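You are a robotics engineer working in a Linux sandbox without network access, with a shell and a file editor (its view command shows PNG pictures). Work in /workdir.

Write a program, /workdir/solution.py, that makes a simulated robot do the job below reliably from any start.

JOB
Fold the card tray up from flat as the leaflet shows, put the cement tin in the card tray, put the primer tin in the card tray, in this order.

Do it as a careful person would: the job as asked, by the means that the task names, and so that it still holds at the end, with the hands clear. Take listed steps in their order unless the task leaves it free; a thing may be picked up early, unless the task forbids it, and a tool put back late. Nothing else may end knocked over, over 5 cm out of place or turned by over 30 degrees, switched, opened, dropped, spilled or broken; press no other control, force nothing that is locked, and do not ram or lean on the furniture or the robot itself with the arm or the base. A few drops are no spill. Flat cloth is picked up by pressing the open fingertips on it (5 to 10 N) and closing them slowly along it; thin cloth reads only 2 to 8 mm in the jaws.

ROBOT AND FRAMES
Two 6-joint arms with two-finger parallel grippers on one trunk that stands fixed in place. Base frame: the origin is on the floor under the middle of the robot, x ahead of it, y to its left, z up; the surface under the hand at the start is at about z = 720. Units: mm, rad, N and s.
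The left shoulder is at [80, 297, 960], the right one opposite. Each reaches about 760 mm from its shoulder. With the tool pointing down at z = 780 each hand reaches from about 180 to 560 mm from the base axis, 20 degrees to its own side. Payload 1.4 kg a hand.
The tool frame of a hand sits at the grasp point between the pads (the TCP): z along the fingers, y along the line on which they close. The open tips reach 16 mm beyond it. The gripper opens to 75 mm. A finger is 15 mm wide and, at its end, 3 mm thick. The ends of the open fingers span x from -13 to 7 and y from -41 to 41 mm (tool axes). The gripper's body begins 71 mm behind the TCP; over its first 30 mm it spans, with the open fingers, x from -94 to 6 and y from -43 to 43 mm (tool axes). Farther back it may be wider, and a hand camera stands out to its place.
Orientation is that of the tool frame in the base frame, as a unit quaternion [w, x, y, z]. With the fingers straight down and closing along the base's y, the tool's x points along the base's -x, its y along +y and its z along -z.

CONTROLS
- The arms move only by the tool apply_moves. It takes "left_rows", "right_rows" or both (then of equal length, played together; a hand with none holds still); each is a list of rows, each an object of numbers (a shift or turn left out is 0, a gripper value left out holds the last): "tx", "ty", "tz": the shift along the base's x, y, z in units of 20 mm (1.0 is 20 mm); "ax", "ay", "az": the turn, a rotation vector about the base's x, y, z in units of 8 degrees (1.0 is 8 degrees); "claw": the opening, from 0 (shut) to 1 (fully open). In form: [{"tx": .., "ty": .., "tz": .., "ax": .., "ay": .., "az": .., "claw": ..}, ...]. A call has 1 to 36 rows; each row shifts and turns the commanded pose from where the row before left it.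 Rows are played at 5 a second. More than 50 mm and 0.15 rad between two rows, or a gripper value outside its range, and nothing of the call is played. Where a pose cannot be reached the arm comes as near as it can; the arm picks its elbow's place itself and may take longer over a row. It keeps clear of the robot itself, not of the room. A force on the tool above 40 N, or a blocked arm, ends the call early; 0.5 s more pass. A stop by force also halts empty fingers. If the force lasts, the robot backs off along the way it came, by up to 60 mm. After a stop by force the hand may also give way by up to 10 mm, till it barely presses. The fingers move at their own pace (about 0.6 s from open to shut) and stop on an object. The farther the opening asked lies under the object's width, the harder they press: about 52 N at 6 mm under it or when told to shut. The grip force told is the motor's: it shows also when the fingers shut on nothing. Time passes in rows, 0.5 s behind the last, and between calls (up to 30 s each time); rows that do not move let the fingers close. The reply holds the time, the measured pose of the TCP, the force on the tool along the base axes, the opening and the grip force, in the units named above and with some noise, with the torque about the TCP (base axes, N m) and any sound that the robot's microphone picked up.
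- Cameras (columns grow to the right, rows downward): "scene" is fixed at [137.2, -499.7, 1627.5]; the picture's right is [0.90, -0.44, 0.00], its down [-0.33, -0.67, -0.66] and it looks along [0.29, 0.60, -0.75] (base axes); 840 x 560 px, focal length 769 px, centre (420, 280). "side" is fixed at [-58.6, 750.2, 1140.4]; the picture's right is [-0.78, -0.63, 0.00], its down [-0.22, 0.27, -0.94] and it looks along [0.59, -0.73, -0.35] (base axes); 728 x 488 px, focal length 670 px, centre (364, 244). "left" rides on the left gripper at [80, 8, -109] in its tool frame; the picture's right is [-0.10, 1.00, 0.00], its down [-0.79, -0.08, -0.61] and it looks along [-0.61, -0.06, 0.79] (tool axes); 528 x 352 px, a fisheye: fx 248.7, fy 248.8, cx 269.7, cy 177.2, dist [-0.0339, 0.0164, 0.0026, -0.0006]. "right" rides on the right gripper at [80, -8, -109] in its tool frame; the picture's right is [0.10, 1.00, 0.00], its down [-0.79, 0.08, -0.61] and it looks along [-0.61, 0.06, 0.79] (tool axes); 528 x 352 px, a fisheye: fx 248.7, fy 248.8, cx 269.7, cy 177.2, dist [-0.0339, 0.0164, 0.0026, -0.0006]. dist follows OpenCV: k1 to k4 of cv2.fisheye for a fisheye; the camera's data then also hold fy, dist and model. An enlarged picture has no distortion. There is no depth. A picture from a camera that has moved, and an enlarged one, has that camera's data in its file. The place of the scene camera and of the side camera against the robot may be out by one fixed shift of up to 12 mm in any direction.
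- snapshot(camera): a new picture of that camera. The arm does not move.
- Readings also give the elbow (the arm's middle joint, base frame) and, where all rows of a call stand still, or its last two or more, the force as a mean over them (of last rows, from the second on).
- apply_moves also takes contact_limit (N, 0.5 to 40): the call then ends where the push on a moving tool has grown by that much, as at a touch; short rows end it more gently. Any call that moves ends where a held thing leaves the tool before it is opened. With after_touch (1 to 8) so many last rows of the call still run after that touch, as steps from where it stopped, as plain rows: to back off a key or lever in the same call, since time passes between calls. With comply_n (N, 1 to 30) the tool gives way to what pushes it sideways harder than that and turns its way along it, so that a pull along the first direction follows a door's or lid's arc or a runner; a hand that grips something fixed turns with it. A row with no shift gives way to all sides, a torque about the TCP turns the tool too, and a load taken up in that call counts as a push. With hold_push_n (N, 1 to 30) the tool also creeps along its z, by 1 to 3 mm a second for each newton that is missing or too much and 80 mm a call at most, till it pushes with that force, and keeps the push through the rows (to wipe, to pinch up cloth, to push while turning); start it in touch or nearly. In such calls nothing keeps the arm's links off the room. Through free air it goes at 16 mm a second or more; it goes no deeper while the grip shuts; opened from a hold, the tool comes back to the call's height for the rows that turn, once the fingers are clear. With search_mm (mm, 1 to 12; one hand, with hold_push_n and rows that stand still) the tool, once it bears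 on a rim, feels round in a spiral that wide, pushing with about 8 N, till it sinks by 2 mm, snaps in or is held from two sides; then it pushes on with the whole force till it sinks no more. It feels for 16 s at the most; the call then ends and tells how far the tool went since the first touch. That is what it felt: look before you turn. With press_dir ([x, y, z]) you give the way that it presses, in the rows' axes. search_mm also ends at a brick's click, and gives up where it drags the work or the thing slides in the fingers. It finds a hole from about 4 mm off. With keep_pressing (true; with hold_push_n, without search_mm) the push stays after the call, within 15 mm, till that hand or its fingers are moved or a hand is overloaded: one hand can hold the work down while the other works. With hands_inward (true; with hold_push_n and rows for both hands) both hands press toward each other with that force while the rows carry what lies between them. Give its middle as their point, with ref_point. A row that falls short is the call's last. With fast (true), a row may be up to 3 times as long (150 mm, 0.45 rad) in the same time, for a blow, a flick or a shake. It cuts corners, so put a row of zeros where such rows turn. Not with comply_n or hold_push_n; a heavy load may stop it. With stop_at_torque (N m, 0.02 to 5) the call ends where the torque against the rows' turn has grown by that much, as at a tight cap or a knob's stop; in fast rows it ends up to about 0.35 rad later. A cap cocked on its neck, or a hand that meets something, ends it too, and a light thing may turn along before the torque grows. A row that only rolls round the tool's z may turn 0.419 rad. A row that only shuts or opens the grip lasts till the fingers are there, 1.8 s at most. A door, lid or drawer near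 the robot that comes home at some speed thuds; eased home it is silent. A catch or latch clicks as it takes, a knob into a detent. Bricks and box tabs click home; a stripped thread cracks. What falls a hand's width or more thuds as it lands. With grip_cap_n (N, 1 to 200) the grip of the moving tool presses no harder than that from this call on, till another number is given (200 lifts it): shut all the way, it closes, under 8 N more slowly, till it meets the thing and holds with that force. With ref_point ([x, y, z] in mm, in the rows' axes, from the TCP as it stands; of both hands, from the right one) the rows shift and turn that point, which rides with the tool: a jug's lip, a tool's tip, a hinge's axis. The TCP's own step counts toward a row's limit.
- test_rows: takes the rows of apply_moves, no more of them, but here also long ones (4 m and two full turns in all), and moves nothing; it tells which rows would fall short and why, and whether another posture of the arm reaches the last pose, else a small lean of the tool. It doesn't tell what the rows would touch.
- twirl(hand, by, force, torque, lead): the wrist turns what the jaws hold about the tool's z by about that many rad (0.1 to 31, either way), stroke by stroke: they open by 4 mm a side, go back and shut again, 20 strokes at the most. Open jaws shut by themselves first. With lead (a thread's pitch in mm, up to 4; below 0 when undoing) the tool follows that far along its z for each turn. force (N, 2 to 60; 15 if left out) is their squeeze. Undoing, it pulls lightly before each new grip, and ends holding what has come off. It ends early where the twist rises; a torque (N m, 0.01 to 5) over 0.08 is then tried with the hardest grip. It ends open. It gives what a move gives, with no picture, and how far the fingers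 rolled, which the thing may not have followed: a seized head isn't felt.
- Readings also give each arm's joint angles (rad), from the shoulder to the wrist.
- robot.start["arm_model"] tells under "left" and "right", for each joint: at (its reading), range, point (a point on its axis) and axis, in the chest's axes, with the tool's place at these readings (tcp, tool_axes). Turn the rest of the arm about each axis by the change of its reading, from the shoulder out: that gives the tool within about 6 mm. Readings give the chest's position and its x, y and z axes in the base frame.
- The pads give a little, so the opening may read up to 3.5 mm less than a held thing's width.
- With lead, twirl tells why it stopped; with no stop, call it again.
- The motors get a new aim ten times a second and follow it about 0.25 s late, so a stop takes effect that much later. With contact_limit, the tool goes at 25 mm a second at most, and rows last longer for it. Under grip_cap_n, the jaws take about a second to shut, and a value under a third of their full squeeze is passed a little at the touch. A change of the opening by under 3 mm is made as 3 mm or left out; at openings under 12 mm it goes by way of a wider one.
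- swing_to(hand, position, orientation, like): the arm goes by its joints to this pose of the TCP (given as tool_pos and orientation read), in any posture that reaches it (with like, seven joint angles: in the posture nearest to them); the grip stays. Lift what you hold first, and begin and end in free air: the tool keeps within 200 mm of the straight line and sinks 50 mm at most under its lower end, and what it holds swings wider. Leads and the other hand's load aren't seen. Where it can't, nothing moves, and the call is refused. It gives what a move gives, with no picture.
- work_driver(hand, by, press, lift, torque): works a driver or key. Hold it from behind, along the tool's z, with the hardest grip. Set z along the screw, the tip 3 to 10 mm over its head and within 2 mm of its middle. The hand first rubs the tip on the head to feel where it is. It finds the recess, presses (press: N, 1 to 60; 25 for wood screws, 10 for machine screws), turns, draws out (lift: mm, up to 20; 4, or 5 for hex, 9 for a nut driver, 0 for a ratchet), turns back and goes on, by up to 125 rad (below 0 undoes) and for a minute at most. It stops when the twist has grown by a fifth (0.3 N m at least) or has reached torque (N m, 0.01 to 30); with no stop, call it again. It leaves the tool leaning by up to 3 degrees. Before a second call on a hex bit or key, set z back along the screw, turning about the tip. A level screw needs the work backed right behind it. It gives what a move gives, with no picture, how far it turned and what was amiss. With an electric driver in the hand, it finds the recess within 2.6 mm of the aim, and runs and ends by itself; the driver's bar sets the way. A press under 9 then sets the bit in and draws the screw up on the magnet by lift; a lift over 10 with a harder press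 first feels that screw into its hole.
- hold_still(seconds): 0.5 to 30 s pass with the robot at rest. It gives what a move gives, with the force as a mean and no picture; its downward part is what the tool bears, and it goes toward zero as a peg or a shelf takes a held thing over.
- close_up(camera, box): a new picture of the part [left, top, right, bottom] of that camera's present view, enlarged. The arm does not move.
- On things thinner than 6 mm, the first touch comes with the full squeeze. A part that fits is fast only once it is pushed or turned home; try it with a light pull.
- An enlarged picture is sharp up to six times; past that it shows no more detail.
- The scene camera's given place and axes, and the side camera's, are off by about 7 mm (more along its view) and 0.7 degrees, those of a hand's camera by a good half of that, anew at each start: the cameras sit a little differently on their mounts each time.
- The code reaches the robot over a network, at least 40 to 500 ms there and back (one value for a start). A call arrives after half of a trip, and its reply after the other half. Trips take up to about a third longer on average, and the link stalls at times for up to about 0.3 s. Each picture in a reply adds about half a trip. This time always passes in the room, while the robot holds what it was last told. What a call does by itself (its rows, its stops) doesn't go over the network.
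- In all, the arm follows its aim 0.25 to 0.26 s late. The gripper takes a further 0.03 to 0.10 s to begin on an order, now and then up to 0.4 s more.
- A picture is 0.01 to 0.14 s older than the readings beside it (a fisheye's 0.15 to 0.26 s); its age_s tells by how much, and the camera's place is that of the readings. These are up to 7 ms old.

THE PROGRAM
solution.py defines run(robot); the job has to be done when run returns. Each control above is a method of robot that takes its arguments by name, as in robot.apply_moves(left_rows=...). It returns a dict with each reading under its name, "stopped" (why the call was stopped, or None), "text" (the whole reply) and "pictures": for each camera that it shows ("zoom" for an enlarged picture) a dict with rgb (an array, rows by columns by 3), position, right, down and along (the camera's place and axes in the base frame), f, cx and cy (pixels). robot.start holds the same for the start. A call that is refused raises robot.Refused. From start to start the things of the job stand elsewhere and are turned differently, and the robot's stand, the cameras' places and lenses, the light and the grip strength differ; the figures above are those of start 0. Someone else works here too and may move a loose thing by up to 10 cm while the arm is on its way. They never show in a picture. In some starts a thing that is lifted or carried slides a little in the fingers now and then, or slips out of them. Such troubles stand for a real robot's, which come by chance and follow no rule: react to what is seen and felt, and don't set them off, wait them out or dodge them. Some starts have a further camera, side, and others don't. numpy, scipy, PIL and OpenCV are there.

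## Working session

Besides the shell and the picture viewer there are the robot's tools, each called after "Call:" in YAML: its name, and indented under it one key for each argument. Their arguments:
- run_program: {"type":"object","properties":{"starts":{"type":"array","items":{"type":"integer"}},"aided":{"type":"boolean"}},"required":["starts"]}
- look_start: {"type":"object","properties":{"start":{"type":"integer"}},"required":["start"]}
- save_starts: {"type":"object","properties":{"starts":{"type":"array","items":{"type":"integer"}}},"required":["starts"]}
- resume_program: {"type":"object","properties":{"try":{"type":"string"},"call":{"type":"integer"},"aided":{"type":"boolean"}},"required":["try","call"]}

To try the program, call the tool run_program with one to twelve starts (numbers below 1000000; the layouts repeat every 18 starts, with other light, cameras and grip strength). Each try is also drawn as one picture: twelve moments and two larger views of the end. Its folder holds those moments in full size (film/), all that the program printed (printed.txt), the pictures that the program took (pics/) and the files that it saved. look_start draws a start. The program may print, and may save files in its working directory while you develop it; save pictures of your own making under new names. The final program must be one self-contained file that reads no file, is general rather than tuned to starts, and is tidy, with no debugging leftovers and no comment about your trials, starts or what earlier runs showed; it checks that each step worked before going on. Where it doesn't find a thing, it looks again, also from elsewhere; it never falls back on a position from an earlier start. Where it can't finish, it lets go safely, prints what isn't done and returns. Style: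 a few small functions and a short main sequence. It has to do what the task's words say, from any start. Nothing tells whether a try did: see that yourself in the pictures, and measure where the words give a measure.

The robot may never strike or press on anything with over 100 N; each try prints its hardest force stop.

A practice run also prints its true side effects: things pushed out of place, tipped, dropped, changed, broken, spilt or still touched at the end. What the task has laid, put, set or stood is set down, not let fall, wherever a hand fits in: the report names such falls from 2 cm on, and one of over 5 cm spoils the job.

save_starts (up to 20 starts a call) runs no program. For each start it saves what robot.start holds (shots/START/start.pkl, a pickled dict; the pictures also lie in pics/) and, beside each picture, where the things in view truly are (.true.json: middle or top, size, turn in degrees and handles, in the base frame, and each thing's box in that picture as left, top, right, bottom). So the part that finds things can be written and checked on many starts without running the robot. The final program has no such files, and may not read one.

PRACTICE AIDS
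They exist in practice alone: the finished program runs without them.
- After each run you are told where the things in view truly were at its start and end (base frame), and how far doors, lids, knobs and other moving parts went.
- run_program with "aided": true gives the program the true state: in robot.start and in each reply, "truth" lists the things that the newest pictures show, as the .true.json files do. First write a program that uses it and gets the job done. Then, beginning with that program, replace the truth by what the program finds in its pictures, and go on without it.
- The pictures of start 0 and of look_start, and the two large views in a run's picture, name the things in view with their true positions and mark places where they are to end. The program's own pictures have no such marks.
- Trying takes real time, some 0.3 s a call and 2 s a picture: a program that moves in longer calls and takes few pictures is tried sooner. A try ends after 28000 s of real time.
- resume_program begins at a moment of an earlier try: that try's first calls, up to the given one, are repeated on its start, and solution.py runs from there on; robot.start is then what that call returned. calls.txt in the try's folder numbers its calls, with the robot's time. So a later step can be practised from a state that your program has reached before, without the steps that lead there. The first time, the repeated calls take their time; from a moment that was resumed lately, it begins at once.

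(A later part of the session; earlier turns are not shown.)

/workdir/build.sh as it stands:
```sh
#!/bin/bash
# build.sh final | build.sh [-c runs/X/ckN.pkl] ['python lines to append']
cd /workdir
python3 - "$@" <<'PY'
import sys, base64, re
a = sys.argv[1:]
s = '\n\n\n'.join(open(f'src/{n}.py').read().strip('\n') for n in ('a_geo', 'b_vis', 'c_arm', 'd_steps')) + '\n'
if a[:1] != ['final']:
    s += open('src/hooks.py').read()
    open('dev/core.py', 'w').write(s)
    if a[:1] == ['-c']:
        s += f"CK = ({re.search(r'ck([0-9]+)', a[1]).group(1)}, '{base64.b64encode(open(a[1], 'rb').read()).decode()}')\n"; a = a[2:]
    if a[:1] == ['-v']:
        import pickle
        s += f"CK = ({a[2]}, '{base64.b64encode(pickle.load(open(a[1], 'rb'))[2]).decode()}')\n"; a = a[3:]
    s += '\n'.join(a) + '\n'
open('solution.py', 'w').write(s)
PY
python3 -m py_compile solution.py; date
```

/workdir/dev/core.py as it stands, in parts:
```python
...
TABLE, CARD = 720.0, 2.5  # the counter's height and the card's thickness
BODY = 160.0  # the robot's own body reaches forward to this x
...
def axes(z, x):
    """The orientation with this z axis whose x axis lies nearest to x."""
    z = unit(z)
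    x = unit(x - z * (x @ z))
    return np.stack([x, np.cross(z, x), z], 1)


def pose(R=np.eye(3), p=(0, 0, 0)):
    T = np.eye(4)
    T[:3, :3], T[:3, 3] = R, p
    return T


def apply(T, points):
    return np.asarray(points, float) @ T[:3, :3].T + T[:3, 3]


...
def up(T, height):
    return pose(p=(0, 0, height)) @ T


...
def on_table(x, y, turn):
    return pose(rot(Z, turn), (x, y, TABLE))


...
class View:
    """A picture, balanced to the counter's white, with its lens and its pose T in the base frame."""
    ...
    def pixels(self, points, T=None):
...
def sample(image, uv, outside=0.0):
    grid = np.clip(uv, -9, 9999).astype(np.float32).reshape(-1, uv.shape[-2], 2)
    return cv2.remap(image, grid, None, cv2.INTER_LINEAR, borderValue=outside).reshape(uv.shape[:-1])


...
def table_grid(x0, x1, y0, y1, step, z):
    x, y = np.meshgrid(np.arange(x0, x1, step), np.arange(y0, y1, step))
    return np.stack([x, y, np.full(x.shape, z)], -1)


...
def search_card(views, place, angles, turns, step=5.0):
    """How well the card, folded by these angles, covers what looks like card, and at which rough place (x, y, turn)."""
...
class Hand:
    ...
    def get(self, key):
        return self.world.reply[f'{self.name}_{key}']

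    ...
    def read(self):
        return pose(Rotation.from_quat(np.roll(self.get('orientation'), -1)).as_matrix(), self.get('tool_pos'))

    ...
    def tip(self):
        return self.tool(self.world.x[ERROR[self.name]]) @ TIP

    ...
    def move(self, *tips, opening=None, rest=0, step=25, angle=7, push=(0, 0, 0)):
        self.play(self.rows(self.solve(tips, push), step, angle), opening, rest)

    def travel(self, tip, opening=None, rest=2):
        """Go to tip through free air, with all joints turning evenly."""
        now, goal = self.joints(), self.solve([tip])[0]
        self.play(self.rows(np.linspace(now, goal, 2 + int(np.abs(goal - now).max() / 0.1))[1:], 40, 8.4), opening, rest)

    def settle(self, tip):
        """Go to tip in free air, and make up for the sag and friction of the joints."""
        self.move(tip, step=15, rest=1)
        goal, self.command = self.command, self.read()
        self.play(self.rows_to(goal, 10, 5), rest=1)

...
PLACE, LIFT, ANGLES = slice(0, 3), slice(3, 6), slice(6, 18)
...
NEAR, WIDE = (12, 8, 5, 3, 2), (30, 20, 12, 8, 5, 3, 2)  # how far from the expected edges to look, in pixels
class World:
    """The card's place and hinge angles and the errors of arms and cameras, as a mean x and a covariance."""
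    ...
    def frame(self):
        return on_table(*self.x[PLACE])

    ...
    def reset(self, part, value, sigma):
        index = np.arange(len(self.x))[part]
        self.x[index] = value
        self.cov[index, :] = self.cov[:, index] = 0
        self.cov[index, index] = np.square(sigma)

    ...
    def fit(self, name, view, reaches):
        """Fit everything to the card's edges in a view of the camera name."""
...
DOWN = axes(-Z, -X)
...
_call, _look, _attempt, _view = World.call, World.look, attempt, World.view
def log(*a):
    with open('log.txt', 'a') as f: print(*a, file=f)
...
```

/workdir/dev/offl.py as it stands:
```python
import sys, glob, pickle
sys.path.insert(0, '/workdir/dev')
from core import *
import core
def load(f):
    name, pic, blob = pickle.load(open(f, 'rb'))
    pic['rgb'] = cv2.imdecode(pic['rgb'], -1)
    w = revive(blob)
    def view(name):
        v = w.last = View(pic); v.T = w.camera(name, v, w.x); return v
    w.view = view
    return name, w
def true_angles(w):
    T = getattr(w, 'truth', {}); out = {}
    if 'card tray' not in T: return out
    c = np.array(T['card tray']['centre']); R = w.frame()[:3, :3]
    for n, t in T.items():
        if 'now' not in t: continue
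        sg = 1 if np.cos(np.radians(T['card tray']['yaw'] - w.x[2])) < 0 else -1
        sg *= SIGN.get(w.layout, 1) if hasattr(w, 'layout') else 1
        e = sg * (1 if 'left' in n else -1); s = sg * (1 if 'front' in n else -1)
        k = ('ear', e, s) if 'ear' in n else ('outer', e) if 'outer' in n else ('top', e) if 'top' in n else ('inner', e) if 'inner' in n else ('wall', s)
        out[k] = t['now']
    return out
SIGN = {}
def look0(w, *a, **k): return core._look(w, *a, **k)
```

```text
truly, at the start (base frame, mm): card tray middle [483.0, 283.0, 721.0], turned -82.0 degrees; cement tin middle [483.0, -102.0, 764.0], turned -25.0 degrees; card tray inside top [487.0, 284.0, 723.0], turned -82.0 degrees; primer tin middle [526.0, -12.0, 764.0], turned -25.0 degrees; blue t-shirt middle [513.0, -356.0, 765.0], its own corners (two of the hem, then the upper outer ends) [[613.0, -400.0, 722.0], [580.0, -381.0, 721.0], [610.0, -316.0, 750.0], [610.0, -331.0, 724.0]], the middle of its top edge [455.0, -334.0, 798.0], 12% lying open; card tray front wall middle [408.0, 272.0, 721.0], turned to -0.0 degrees (shut 90.0, open 0.0); card tray left front ear middle [391.0, 398.0, 721.0], turned to 0.0 degrees (shut 90.0, open 0.0); card tray right front ear middle [428.0, 147.0, 721.0], turned to 0.0 degrees (shut 90.0, open 0.0); card tray left outer wall middle [464.0, 414.0, 721.0], turned to 0.0 degrees (shut 90.0, open 0.0); card tray left wall top middle [460.0, 441.0, 721.0], turned to -0.0 degrees (shut 90.0, open 0.0); card tray left inner wall middle [456.0, 468.0, 721.0], turned to -0.0 degrees (shut 90.0, open 0.0); card tray right outer wall middle [502.0, 152.0, 721.0], turned to 0.0 degrees (shut 90.0, open 0.0); card tray right wall top middle [506.0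, 125.0, 721.0], turned to -0.0 degrees (shut 90.0, open 0.0); card tray back wall middle [558.0, 294.0, 721.0], turned to -0.0 degrees (shut 90.0, open 0.0); card tray left back ear middle [538.0, 420.0, 721.0], turned to 0.0 degrees (shut 90.0, open 0.0); card tray right inner wall middle [510.0, 99.0, 721.0], turned to -0.0 degrees (shut 90.0, open 0.0)
truly, at the end (base frame, mm): card tray middle [483.0, 283.0, 721.0], turned -82.0 degrees; cement tin middle [483.0, -102.0, 764.0], turned -25.0 degrees; card tray inside top [487.0, 284.0, 723.0], turned -82.0 degrees; primer tin middle [526.0, -12.0, 764.0], turned -25.0 degrees; card tray left front ear middle [391.0, 398.0, 721.0], turned to 0.0 degrees (shut 90.0, open 0.0); card tray left outer wall middle [464.0, 414.0, 721.0], turned to 0.0 degrees (shut 90.0, open 0.0); card tray left wall top middle [460.0, 441.0, 721.0], turned to -0.0 degrees (shut 90.0, open 0.0); card tray front wall middle [408.0, 272.0, 721.0], turned to -0.0 degrees (shut 90.0, open 0.0); card tray left inner wall middle [456.0, 468.0, 721.0], turned to -0.0 degrees (shut 90.0, open 0.0); blue t-shirt middle [513.0, -356.0, 765.0], its own corners (two of the hem, then the upper outer ends) [[613.0, -400.0, 722.0], [580.0, -381.0, 721.0], [610.0, -316.0, 750.0], [610.0, -331.0, 724.0]], the middle of its top edge [455.0, -334.0, 798.0], 12% lying open; card tray left back ear middle [538.0, 420.0, 721.0], turned to 0.0 degrees (shut 90.0, open 0.0); card tray back wall middle [558.0, 294.0, 721.0], turned to -0.0 degrees (shut 90.0, open 0.0); card tray right front ear middle [428.0, 147.0, 721.0], turned to 0.0 degrees (shut 90.0, open 0.0); card tray right outer wall middle [502.0, 152.0, 721.0], turned to 0.0 degrees (shut 90.0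, open 0.0); card tray right wall top middle [506.0, 125.0, 721.0], turned to -0.0 degrees (shut 90.0, open 0.0); card tray right back ear middle [575.0, 168.0, 721.0], turned to 0.0 degrees (shut 90.0, open 0.0)
truly, parts that move: card tray front wall turns from 90 (shut) to 0 (open) degrees: -0 at the start, -0 to -0 on the way, -0 at the end; card tray left front ear turns from 90 (shut) to 0 (open) degrees: 0 at the start, 0 to 0 on the way, 0 at the end; card tray right front ear turns from 90 (shut) to 0 (open) degrees: 0 at the start, 0 to 0 on the way, 0 at the end; card tray left outer wall turns from 90 (shut) to 0 (open) degrees: 0 at the start, 0 to 0 on the way, 0 at the end; card tray left wall top turns from 90 (shut) to 0 (open) degrees: -0 at the start, -0 to -0 on the way, -0 at the end; card tray left inner wall turns from 90 (shut) to 0 (open) degrees: -0 at the start, -0 to -0 on the way, -0 at the end; card tray right outer wall turns from 90 (shut) to 0 (open) degrees: 0 at the start, 0 to 0 on the way, 0 at the end; card tray right wall top turns from 90 (shut) to 0 (open) degrees: -0 at the start, -0 to -0 on the way, -0 at the end

start 49: the program ran to its end; ended at 22 s after 12 calls; force stops 0; side effects: none; picture: runs/067_start49/film.png
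truly, at the start (base frame, mm): card tray middle [442.0, 273.0, 721.0], turned -95.0 degrees; cement tin middle [483.0, -54.0, 764.0], turned -116.0 degrees; card tray inside top [446.0, 273.0, 723.0], turned -95.0 degrees; primer tin middle [573.0, -97.0, 764.0], turned -116.0 degrees; blue t-shirt middle [463.0, -406.0, 765.0], its own corners (two of the hem, then the upper outer ends) [[563.0, -450.0, 722.0], [530.0, -431.0, 721.0], [560.0, -366.0, 750.0], [560.0, -381.0, 724.0]], the middle of its top edge [405.0, -384.0, 798.0], 12% lying open; card tray front wall middle [367.0, 279.0, 721.0], turned to -0.0 degrees (shut 90.0, open 0.0); card tray right front ear middle [358.0, 152.0, 721.0], turned to 0.0 degrees (shut 90.0, open 0.0); card tray right outer wall middle [432.0, 141.0, 721.0], turned to 0.0 degrees (shut 90.0, open 0.0); card tray right wall top middle [429.0, 114.0, 721.0], turned to -0.0 degrees (shut 90.0, open 0.0); card tray left front ear middle [378.0, 406.0, 721.0], turned to 0.0 degrees (shut 90.0, open 0.0); card tray right inner wall middle [427.0, 87.0, 721.0], turned to -0.0 degrees (shut 90.0, open 0.0); card tray back wall middle [517.0, 267.0, 721.0], turned to -0.0 degrees (shut 90.0, open 0.0); card tray left outer wall middle [452.0, 405.0, 721.0], turned to 0.0 degrees (shut 90.0, open 0.0); card tray right back ear middle [506.0, 141.0, 721.0], turned to 0.0 degrees (shut 90.0, open 0.0); card tray left wall top middle [455.0, 433.0, 721.0], turned to -0.0 degrees (shut 90.0, open 0.0); leaflet middle [650.0, 240.0, 853.0], turned -90.0 degrees
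truly, at the end (base frame, mm): card tray middle [442.0, 273.0, 721.0], turned -95.0 degrees; cement tin middle [483.0, -54.0, 764.0], turned -116.0 degrees; card tray inside top [446.0, 273.0, 723.0], turned -95.0 degrees; primer tin middle [573.0, -97.0, 764.0], turned -116.0 degrees; card tray left front ear middle [378.0, 406.0, 721.0], turned to 0.0 degrees (shut 90.0, open 0.0); card tray front wall middle [367.0, 279.0, 721.0], turned to -0.0 degrees (shut 90.0, open 0.0); card tray left outer wall middle [452.0, 405.0, 721.0], turned to 0.0 degrees (shut 90.0, open 0.0); card tray left wall top middle [455.0, 433.0, 721.0], turned to -0.0 degrees (shut 90.0, open 0.0); card tray left inner wall middle [457.0, 459.0, 721.0], turned to -0.0 degrees (shut 90.0, open 0.0); blue t-shirt middle [463.0, -406.0, 765.0], its own corners (two of the hem, then the upper outer ends) [[563.0, -450.0, 722.0], [530.0, -431.0, 721.0], [560.0, -366.0, 750.0], [560.0, -381.0, 724.0]], the middle of its top edge [405.0, -384.0, 798.0], 12% lying open; card tray left back ear middle [526.0, 394.0, 721.0], turned to 0.0 degrees (shut 90.0, open 0.0); card tray right front ear middle [358.0, 152.0, 721.0], turned to 0.0 degrees (shut 90.0, open 0.0); card tray back wall middle [517.0, 267.0, 721.0], turned to -0.0 degrees (shut 90.0, open 0.0); card tray right outer wall middle [432.0, 141.0, 721.0], turned to 0.0 degrees (shut 90.0, open 0.0); card tray right wall top middle [429.0, 114.0, 721.0], turned to -0.0 degrees (shut 90.0, open 0.0); card tray right back ear middle [506.0, 141.0, 721.0], turned to 0.0 degrees (shut 90.0, open 0.0)
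truly, parts that move: card tray front wall turns from 90 (shut) to 0 (open) degrees: -0 at the start, -0 to -0 on the way, -0 at the end; card tray right front ear turns from 90 (shut) to 0 (open) degrees: 0 at the start, 0 to 0 on the way, 0 at the end; card tray right outer wall turns from 90 (shut) to 0 (open) degrees: 0 at the start, 0 to 0 on the way, 0 at the end; card tray right wall top turns from 90 (shut) to 0 (open) degrees: -0 at the start, -0 to -0 on the way, -0 at the end; card tray left front ear turns from 90 (shut) to 0 (open) degrees: 0 at the start, 0 to 0 on the way, 0 at the end; card tray right inner wall turns from 90 (shut) to 0 (open) degrees: -0 at the start, -0 to -0 on the way, -0 at the end; card tray back wall turns from 90 (shut) to 0 (open) degrees: -0 at the start, -0 to -0 on the way, -0 at the end; card tray left outer wall turns from 90 (shut) to 0 (open) degrees: 0 at the start, 0 to 0 on the way, 0 at the end

start 50: the program ran to its end; ended at 17 s after 10 calls; force stops 0; side effects: none; picture: runs/067_start50/film.png
truly, at the start (base frame, mm): card tray middle [377.0, 121.0, 721.0], turned -110.0 degrees; cement tin middle [530.0, -112.0, 764.0], turned 99.0 degrees; card tray inside top [380.0, 120.0, 723.0], turned -110.0 degrees; primer tin middle [432.0, -128.0, 764.0], turned 99.0 degrees; card tray right inner wall middle [313.0, -54.0, 721.0], turned to -0.0 degrees (shut 90.0, open 0.0); tin board middle [481.0, -120.0, 724.0], turned 99.0 degrees; card tray right wall top middle [322.0, -29.0, 721.0], turned to -0.0 degrees (shut 90.0, open 0.0); card tray right back ear middle [403.0, -23.0, 721.0], turned to 0.0 degrees (shut 90.0, open 0.0); card tray right outer wall middle [331.0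, -3.0, 721.0], turned to 0.0 degrees (shut 90.0, open 0.0); card tray front wall middle [306.0, 147.0, 721.0], turned to -0.0 degrees (shut 90.0, open 0.0); card tray left front ear middle [351.0, 266.0, 721.0], turned to 0.0 degrees (shut 90.0, open 0.0); card tray right front ear middle [263.0, 27.0, 721.0], turned to 0.0 degrees (shut 90.0, open 0.0); card tray left outer wall middle [422.0, 246.0, 721.0], turned to 0.0 degrees (shut 90.0, open 0.0); card tray back wall middle [448.0, 95.0, 721.0], turned to -0.0 degrees (shut 90.0, open 0.0); card tray left wall top middle [432.0, 271.0, 721.0], turned to -0.0 degrees (shut 90.0, open 0.0); card tray left inner wall middle [441.0, 296.0, 721.0], turned to -0.0 degrees (shut 90.0, open 0.0)
truly, at the end (base frame, mm): card tray middle [377.0, 121.0, 721.0], turned -110.0 degrees; cement tin middle [530.0, -112.0, 764.0], turned 99.0 degrees; card tray inside top [380.0, 120.0, 723.0], turned -110.0 degrees; primer tin middle [432.0, -128.0, 764.0], turned 99.0 degrees; card tray right inner wall middle [313.0, -54.0, 721.0], turned to -0.0 degrees (shut 90.0, open 0.0); tin board middle [481.0, -120.0, 724.0], turned 99.0 degrees; card tray left front ear middle [351.0, 266.0, 721.0], turned to 0.0 degrees (shut 90.0, open 0.0); card tray right wall top middle [322.0, -29.0, 721.0], turned to -0.0 degrees (shut 90.0, open 0.0); card tray right back ear middle [403.0, -23.0, 721.0], turned to 0.0 degrees (shut 90.0, open 0.0); card tray right outer wall middle [331.0, -3.0, 721.0], turned to 0.0 degrees (shut 90.0, open 0.0); card tray left inner wall middle [441.0, 296.0, 721.0], turned to -0.0 degrees (shut 90.0, open 0.0); card tray left wall top middle [432.0, 271.0, 721.0], turned to -0.0 degrees (shut 90.0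, open 0.0); card tray left outer wall middle [422.0, 246.0, 721.0], turned to 0.0 degrees (shut 90.0, open 0.0); card tray right front ear middle [263.0, 27.0, 721.0], turned to 0.0 degrees (shut 90.0, open 0.0); card tray front wall middle [306.0, 147.0, 721.0], turned to -0.0 degrees (shut 90.0, open 0.0); card tray left back ear middle [490.0, 215.0, 721.0], turned to 0.0 degrees (shut 90.0, open 0.0)
truly, parts that move: card tray right inner wall turns from 90 (shut) to 0 (open) degrees: -0 at the start, -0 to -0 on the way, -0 at the end; card tray right wall top turns from 90 (shut) to 0 (open) degrees: -0 at the start, -0 to -0 on the way, -0 at the end; card tray right back ear turns from 90 (shut) to 0 (open) degrees: 0 at the start, 0 to 0 on the way, 0 at the end; card tray right outer wall turns from 90 (shut) to 0 (open) degrees: 0 at the start, 0 to 0 on the way, 0 at the end; card tray front wall turns from 90 (shut) to 0 (open) degrees: -0 at the start, -0 to -0 on the way, -0 at the end; card tray left front ear turns from 90 (shut) to 0 (open) degrees: 0 at the start, 0 to 0 on the way, 0 at the end; card tray right front ear turns from 90 (shut) to 0 (open) degrees: 0 at the start, 0 to 0 on the way, 0 at the end; card tray left outer wall turns from 90 (shut) to 0 (open) degrees: 0 at the start, 0 to 0 on the way, 0 at the end
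the left hand cannot reach [410. 260. 880.]

start 51: the program ran to its end; ended at 16 s after 10 calls; force stops 0; side effects: none; picture: runs/067_start51/film.png
truly, at the start (base frame, mm): card tray middle [382.0, 384.0, 721.0], turned 106.0 degrees; cement tin middle [346.0, -28.0, 764.0], turned -100.0 degrees; card tray inside top [378.0, 383.0, 723.0], turned 106.0 degrees; primer tin middle [445.0, -45.0, 764.0], turned -100.0 degrees; blue t-shirt middle [463.0, -356.0, 765.0], its own corners (two of the hem, then the upper outer ends) [[563.0, -400.0, 722.0], [530.0, -381.0, 721.0], [560.0, -316.0, 750.0], [560.0, -331.0, 724.0]], the middle of its top edge [405.0, -334.0, 798.0], 12% lying open; card tray back wall middle [309.0, 363.0, 721.0], turned to -0.0 degrees (shut 90.0, open 0.0); card tray left back ear middle [344.0, 242.0, 721.0], turned to 0.0 degrees (shut 90.0, open 0.0); card tray left outer wall middle [417.0, 256.0, 721.0], turned to 0.0 degrees (shut 90.0, open 0.0); card tray right back ear middle [276.0, 486.0, 721.0], turned to 0.0 degrees (shut 90.0, open 0.0); card tray left wall top middle [424.0, 230.0, 721.0], turned to -0.0 degrees (shut 90.0, open 0.0); card tray left inner wall middle [432.0, 204.0, 721.0], turned to -0.0 degrees (shut 90.0, open 0.0); card tray right outer wall middle [346.0, 511.0, 721.0], turned to 0.0 degrees (shut 90.0, open 0.0); card tray front wall middle [455.0, 404.0, 721.0], turned to -0.0 degrees (shut 90.0, open 0.0); card tray left front ear middle [487.0, 281.0, 721.0], turned to 0.0 degrees (shut 90.0, open 0.0); card tray right wall top middle [339.0, 538.0, 721.0], turned to -0.0 degrees (shut 90.0, open 0.0); tin board middle [395.0, -36.0, 724.0], turned -100.0 degrees
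truly, at the end (base frame, mm): card tray middle [382.0, 384.0, 721.0], turned 106.0 degrees; cement tin middle [346.0, -28.0, 764.0], turned -100.0 degrees; card tray inside top [378.0, 383.0, 723.0], turned 106.0 degrees; primer tin middle [445.0, -45.0, 764.0], turned -100.0 degrees; blue t-shirt middle [463.0, -356.0, 765.0], its own corners (two of the hem, then the upper outer ends) [[563.0, -400.0, 722.0], [530.0, -381.0, 721.0], [560.0, -316.0, 750.0], [560.0, -331.0, 724.0]], the middle of its top edge [405.0, -334.0, 798.0], 12% lying open; card tray back wall middle [309.0, 363.0, 721.0], turned to -0.0 degrees (shut 90.0, open 0.0); card tray right back ear middle [276.0, 486.0, 721.0], turned to 0.0 degrees (shut 90.0, open 0.0); card tray right outer wall middle [346.0, 511.0, 721.0], turned to 0.0 degrees (shut 90.0, open 0.0); card tray right wall top middle [339.0, 538.0, 721.0], turned to -0.0 degrees (shut 90.0, open 0.0); card tray front wall middle [455.0, 404.0, 721.0], turned to -0.0 degrees (shut 90.0, open 0.0); card tray left back ear middle [344.0, 242.0, 721.0], turned to 0.0 degrees (shut 90.0, open 0.0); card tray right inner wall middle [332.0, 563.0, 721.0], turned to -0.0 degrees (shut 90.0, open 0.0); card tray right front ear middle [419.0, 526.0, 721.0], turned to 0.0 degrees (shut 90.0, open 0.0); card tray left outer wall middle [417.0, 256.0, 721.0], turned to 0.0 degrees (shut 90.0, open 0.0); card tray left wall top middle [424.0, 230.0, 721.0], turned to -0.0 degrees (shut 90.0, open 0.0); card tray left front ear middle [487.0, 281.0, 721.0], turned to 0.0 degrees (shut 90.0, open 0.0)
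truly, parts that move: card tray back wall turns from 90 (shut) to 0 (open) degrees: -0 at the start, -0 to -0 on the way, -0 at the end; card tray left back ear turns from 90 (shut) to 0 (open) degrees: 0 at the start, 0 to 0 on the way, 0 at the end; card tray left outer wall turns from 90 (shut) to 0 (open) degrees: 0 at the start, 0 to 0 on the way, 0 at the end; card tray right back ear turns from 90 (shut) to 0 (open) degrees: 0 at the start, 0 to 0 on the way, 0 at the end; card tray left wall top turns from 90 (shut) to 0 (open) degrees: -0 at the start, -0 to -0 on the way, -0 at the end; card tray left inner wall turns from 90 (shut) to 0 (open) degrees: -0 at the start, -0 to -0 on the way, -0 at the end; card tray right outer wall turns from 90 (shut) to 0 (open) degrees: 0 at the start, 0 to 0 on the way, 0 at the end; card tray front wall turns from 90 (shut) to 0 (open) degrees: -0 at the start, -0 to -0 on the way, -0 at the end
the left hand cannot reach [410. 260. 880.]
```

```bash
cd /workdir
cat > /tmp/s3.py <<'E'
exec(open('/workdir/dev/offl.py').read())
import os; os.chdir('/tmp')
rows=[]; rect=[]
for d in sorted(glob.glob('/workdir/runs/067_*')):
    data=pickle.load(open(d+'/edge.pkl','rb'))
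    print(d[-7:], [(i, round(a,2), round(off,1)) for i,l,T,p,off,a in data])
    r=[]
    for i,lens,T,place,off,a in data:
        if i in (0,1,2):
            v=View(lens); v.T=T
            g=table_grid(150-off,450-off,100,620,2.0,TABLE)
            uv=v.pixels(g).astype(np.float32)
            r.append(cv2.remap(lens['rgb'][...,::-1].copy(),uv,None,cv2.INTER_LINEAR))
    rect.append(np.hstack(r))
cv2.imwrite('/tmp/a.png', np.vstack([np.hstack(rect[i:i+3]) for i in range(0,12,3)]))
E
python3 /tmp/s3.py
```

```text
start33 [(0, 0.99, np.float64(-10.2)), (1, 0.99, np.float64(-7.9)), (2, 0.99, np.float64(-7.7)), (4, 0.99, np.float64(-8.1))]
start36 [(0, 0.98, np.float64(-0.3)), (1, 0.99, np.float64(1.2)), (2, 0.99, np.float64(1.6)), (3, 0.99, np.float64(1.5)), (4, 0.99, np.float64(1.9))]
start42 [(0, 0.99, np.float64(2.7)), (1, 0.98, np.float64(3.1)), (2, 0.99, np.float64(3.8)), (4, 0.98, np.float64(3.7))]
start43 [(0, 0.99, np.float64(1.3)), (1, 0.99, np.float64(2.9)), (2, 0.99, np.float64(3.5)), (3, 0.99, np.float64(2.8)), (4, 0.99, np.float64(2.9))]
start44 [(0, 0.99, np.float64(-2.6)), (1, 0.99, np.float64(-1.2)), (2, 0.99, np.float64(-0.7)), (3, 0.99, np.float64(-1.5)), (4, 0.99, np.float64(-1.3))]
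start45 [(0, 0.99, np.float64(-2.6)), (1, 0.99, np.float64(-0.5)), (2, 0.99, np.float64(-0.6)), (4, 0.99, np.float64(-1.0))]
start46 [(0, 0.99, np.float64(1.4)), (1, 0.99, np.float64(3.4)), (2, 0.99, np.float64(3.5)), (3, 0.99, np.float64(3.1)), (4, 0.99, np.float64(3.1))]
start47 [(0, 0.99, np.float64(1.9)), (1, 0.99, np.float64(3.8)), (2, 0.99, np.float64(3.9)), (3, 0.99, np.float64(3.1)), (4, 0.99, np.float64(2.9))]
start48 [(0, 0.99, np.float64(3.0)), (1, 0.99, np.float64(4.7)), (2, 0.99, np.float64(4.6)), (3, 0.99, np.float64(3.8)), (4, 0.99, np.float64(4.3))]
start49 [(0, 0.99, np.float64(0.0)), (1, 0.99, np.float64(1.8)), (2, 0.99, np.float64(2.0)), (3, 0.99, np.float64(1.1)), (4, 0.99, np.float64(1.3))]
start50 [(0, 0.99, np.float64(-11.3)), (1, 0.99, np.float64(-10.3)), (2, 0.99, np.float64(-10.8)), (4, 0.99, np.float64(-11.2))]
start51 [(0, 0.99, np.float64(-8.7)), (1, 0.99, np.float64(-7.6)), (2, 0.99, np.float64(-7.0)), (4, 0.99, np.float64(-7.2))]
```

View /tmp/a.png

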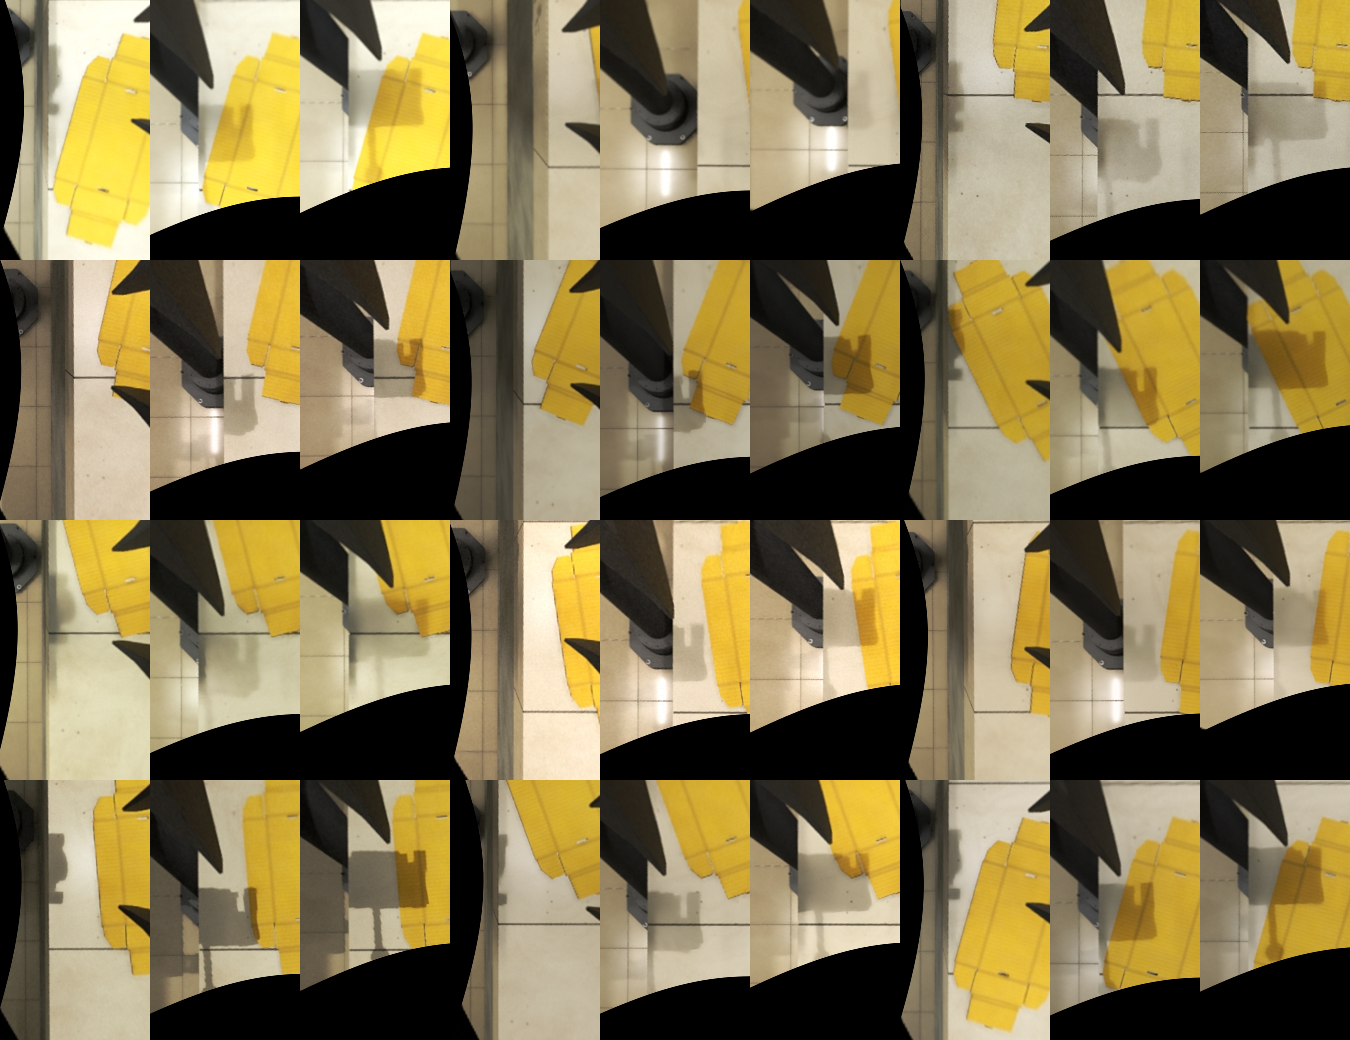

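```bash
cd /workdir; cat > /tmp/s4.py <<'E'
exec(open('/workdir/dev/offl.py').read())
import os; os.chdir('/tmp')
def find_counter_edge(views, near, show=False):
    grid, turns, falls = table_grid(BODY + 35 - near[0], -60, -150, 151, 1.0, 0)[::10], np.arange(-4, 4.1, 0.25), []
    for view in views:
        points = [apply(on_table(near[0], 330, turn), grid) for turn in turns]
        light = np.log(sample(view.light, view.pixels(points), np.nan) + 10)
        outside = sliding_window_view(light[..., :-6], 12, axis=2).max(3)
        falls.append(np.clip(np.nan_to_num(light[..., 17:] - outside), 0, 0.3).mean(1))
    fall = np.sqrt(np.prod(falls, axis=0)).max(0)
    i = fall.argmax()
    other = np.r_[fall[:max(0,i-6)], fall[i+7:], 0].max()
    best = np.flatnonzero(fall > 0.9 * fall.max())
    return near[0] + grid[0, 14 + i, 0], near[0] + grid[0, 14 + best, 0].mean(), fall.max(), other, [f.max(0)[i] for f in falls]
for d in sorted(glob.glob('/workdir/runs/067_*')):
    data={r[0]:r[1:] for r in pickle.load(open(d+'/edge.pkl','rb'))}
    out=[]
    for k in (1,2):
        vs=[]
        for i in (0,k):
            v=View(data[i][0]); v.T=data[i][1]; vs.append(v)
        e,e2,f,o,fs=find_counter_edge(vs,data[k][2]); off=data[k][3]
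        out.append(f'{e+off:.0f} {e2+off:.1f} f={f:.2f} other={o:.2f} ({fs[0]:.2f},{fs[1]:.2f})')
    print(d[-7:], ' | '.join(out))
E
python3 /tmp/s4.py
```

```text
start33 249 248.1 f=0.14 other=0.11 (0.19,0.11) | 249 248.3 f=0.15 other=0.12 (0.19,0.12)
start36 346 346.2 f=0.24 other=0.12 (0.23,0.25) | 348 347.1 f=0.20 other=0.12 (0.25,0.17)
start42 246 245.6 f=0.17 other=0.11 (0.21,0.13) | 248 247.3 f=0.16 other=0.13 (0.21,0.13)
start43 299 297.9 f=0.25 other=0.16 (0.30,0.22) | 297 298.0 f=0.20 other=0.12 (0.30,0.14)
start44 298 296.3 f=0.27 other=0.16 (0.30,0.24) | 297 296.8 f=0.21 other=0.13 (0.30,0.15)
start45 248 247.0 f=0.14 other=0.10 (0.20,0.11) | 247 247.4 f=0.15 other=0.10 (0.20,0.11)
start46 263 263.4 f=0.12 other=0.08 (0.17,0.09) | 263 263.5 f=0.14 other=0.09 (0.17,0.12)
start47 297 296.3 f=0.26 other=0.16 (0.29,0.23) | 297 296.4 f=0.21 other=0.13 (0.29,0.15)
start48 298 297.2 f=0.23 other=0.15 (0.27,0.20) | 298 297.1 f=0.19 other=0.13 (0.27,0.14)
start49 247 246.3 f=0.22 other=0.11 (0.30,0.17) | 247 247.5 f=0.26 other=0.16 (0.30,0.22)
start50 246 246.2 f=0.16 other=0.11 (0.25,0.11) | 246 246.7 f=0.19 other=0.13 (0.26,0.13)
start51 247 247.4 f=0.17 other=0.11 (0.27,0.11) | 248 247.5 f=0.19 other=0.13 (0.27,0.13)
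```

```bash
cd /workdir; cat > /tmp/s5.py <<'E'
exec(open('/workdir/dev/offl.py').read())
import os; os.chdir('/tmp')
data={r[0]:r[1:] for r in pickle.load(open('/workdir/runs/067_start46/edge.pkl','rb'))}
r=[]
for i in (0,1):
    v=View(data[i][0]); v.T=data[i][1]; off=data[i][3]
    g=table_grid(200-off,330-off,180,480,0.4,TABLE)
    r.append(cv2.remap(np.uint8(np.clip(v.light,0,255)),v.pixels(g).astype(np.float32),None,cv2.INTER_LINEAR))
cv2.imwrite('/tmp/a.png',np.hstack(r))
E
python3 /tmp/s5.py
```

```text
(no output)
```

View /tmp/a.png

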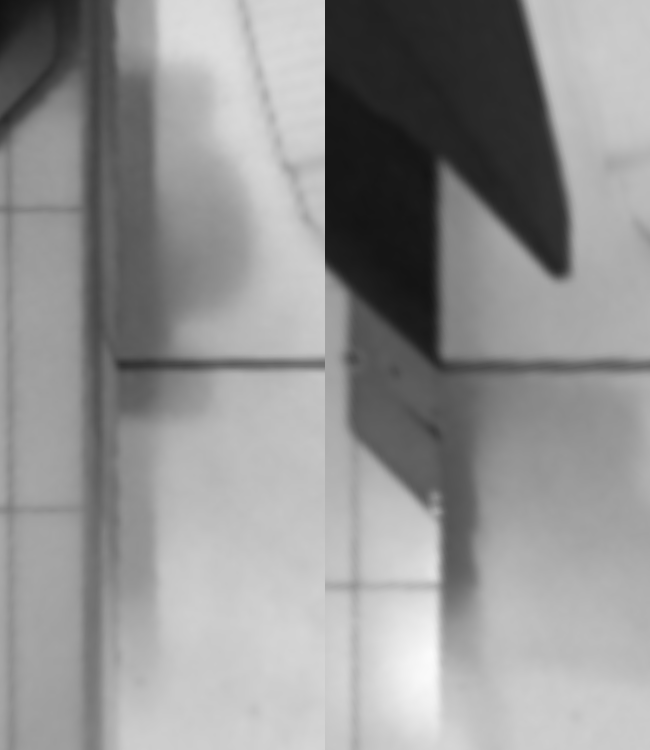

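```bash
cd /workdir; cat > /tmp/exp_edge.py <<'E'
def run(robot):
    w = World(robot)
    w.left.travel(pose(DOWN, (290, 260, 900)), 75)
    views = {name: _view(w, name) for name in [*w.fixed, 'left']}
    w.reset(PLACE, search_card(views.values(), w.x[PLACE], {}, range(0, 180, 3))[1], (20, 20, 8))
    for name, view in views.items(): w.fit(name, view, WIDE)
    off = w.truth['card tray']['centre'][0] - w.x[0]
    hand = w.left
    def at(x, h): return pose(axes(-Z, -Y), (x, 560, TABLE + h))
    x = BODY + 50
    hand.travel(at(300, 150), 0, rest=0)
    hand.move(at(x, 60))
    hand.settle(at(x, -12))
    out = [hand.tip()[:3, 3] + (off, 0, -TABLE)]
    while x - hand.tip()[0, 3] < 12 and x < w.x[0]:
        x += 15; hand.move(at(x, -12), step=8, rest=1)
    out.append(hand.tip()[:3, 3] + (off, 0, -TABLE)); F = hand.get('wrist_force')
    e = hand.tip()[0, 3]
    hand.move(at(e + 8, -12), step=8, rest=1)
    out.append(hand.tip()[:3, 3] + (off, 0, -TABLE))
    hand.move(at(e - 25, -12), at(e - 25, 100))
    hand.travel(up(w.frame() @ pose(axes(-Z, Y)), 60) if w.x[0] < 480 else up(w.frame() @ pose(axes(-Z, Y), (0, 50, 0)), 60), 75)
    _look(w, 'left', WIDE)
    off2 = w.truth['card tray']['centre'][0] - w.x[0]
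    log('EDGE', *out, F, round(x + off), round(off, 1), round(off2, 1))
E
./build.sh "$(cat /tmp/exp_edge.py)"
```

```text
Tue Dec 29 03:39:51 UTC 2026
```

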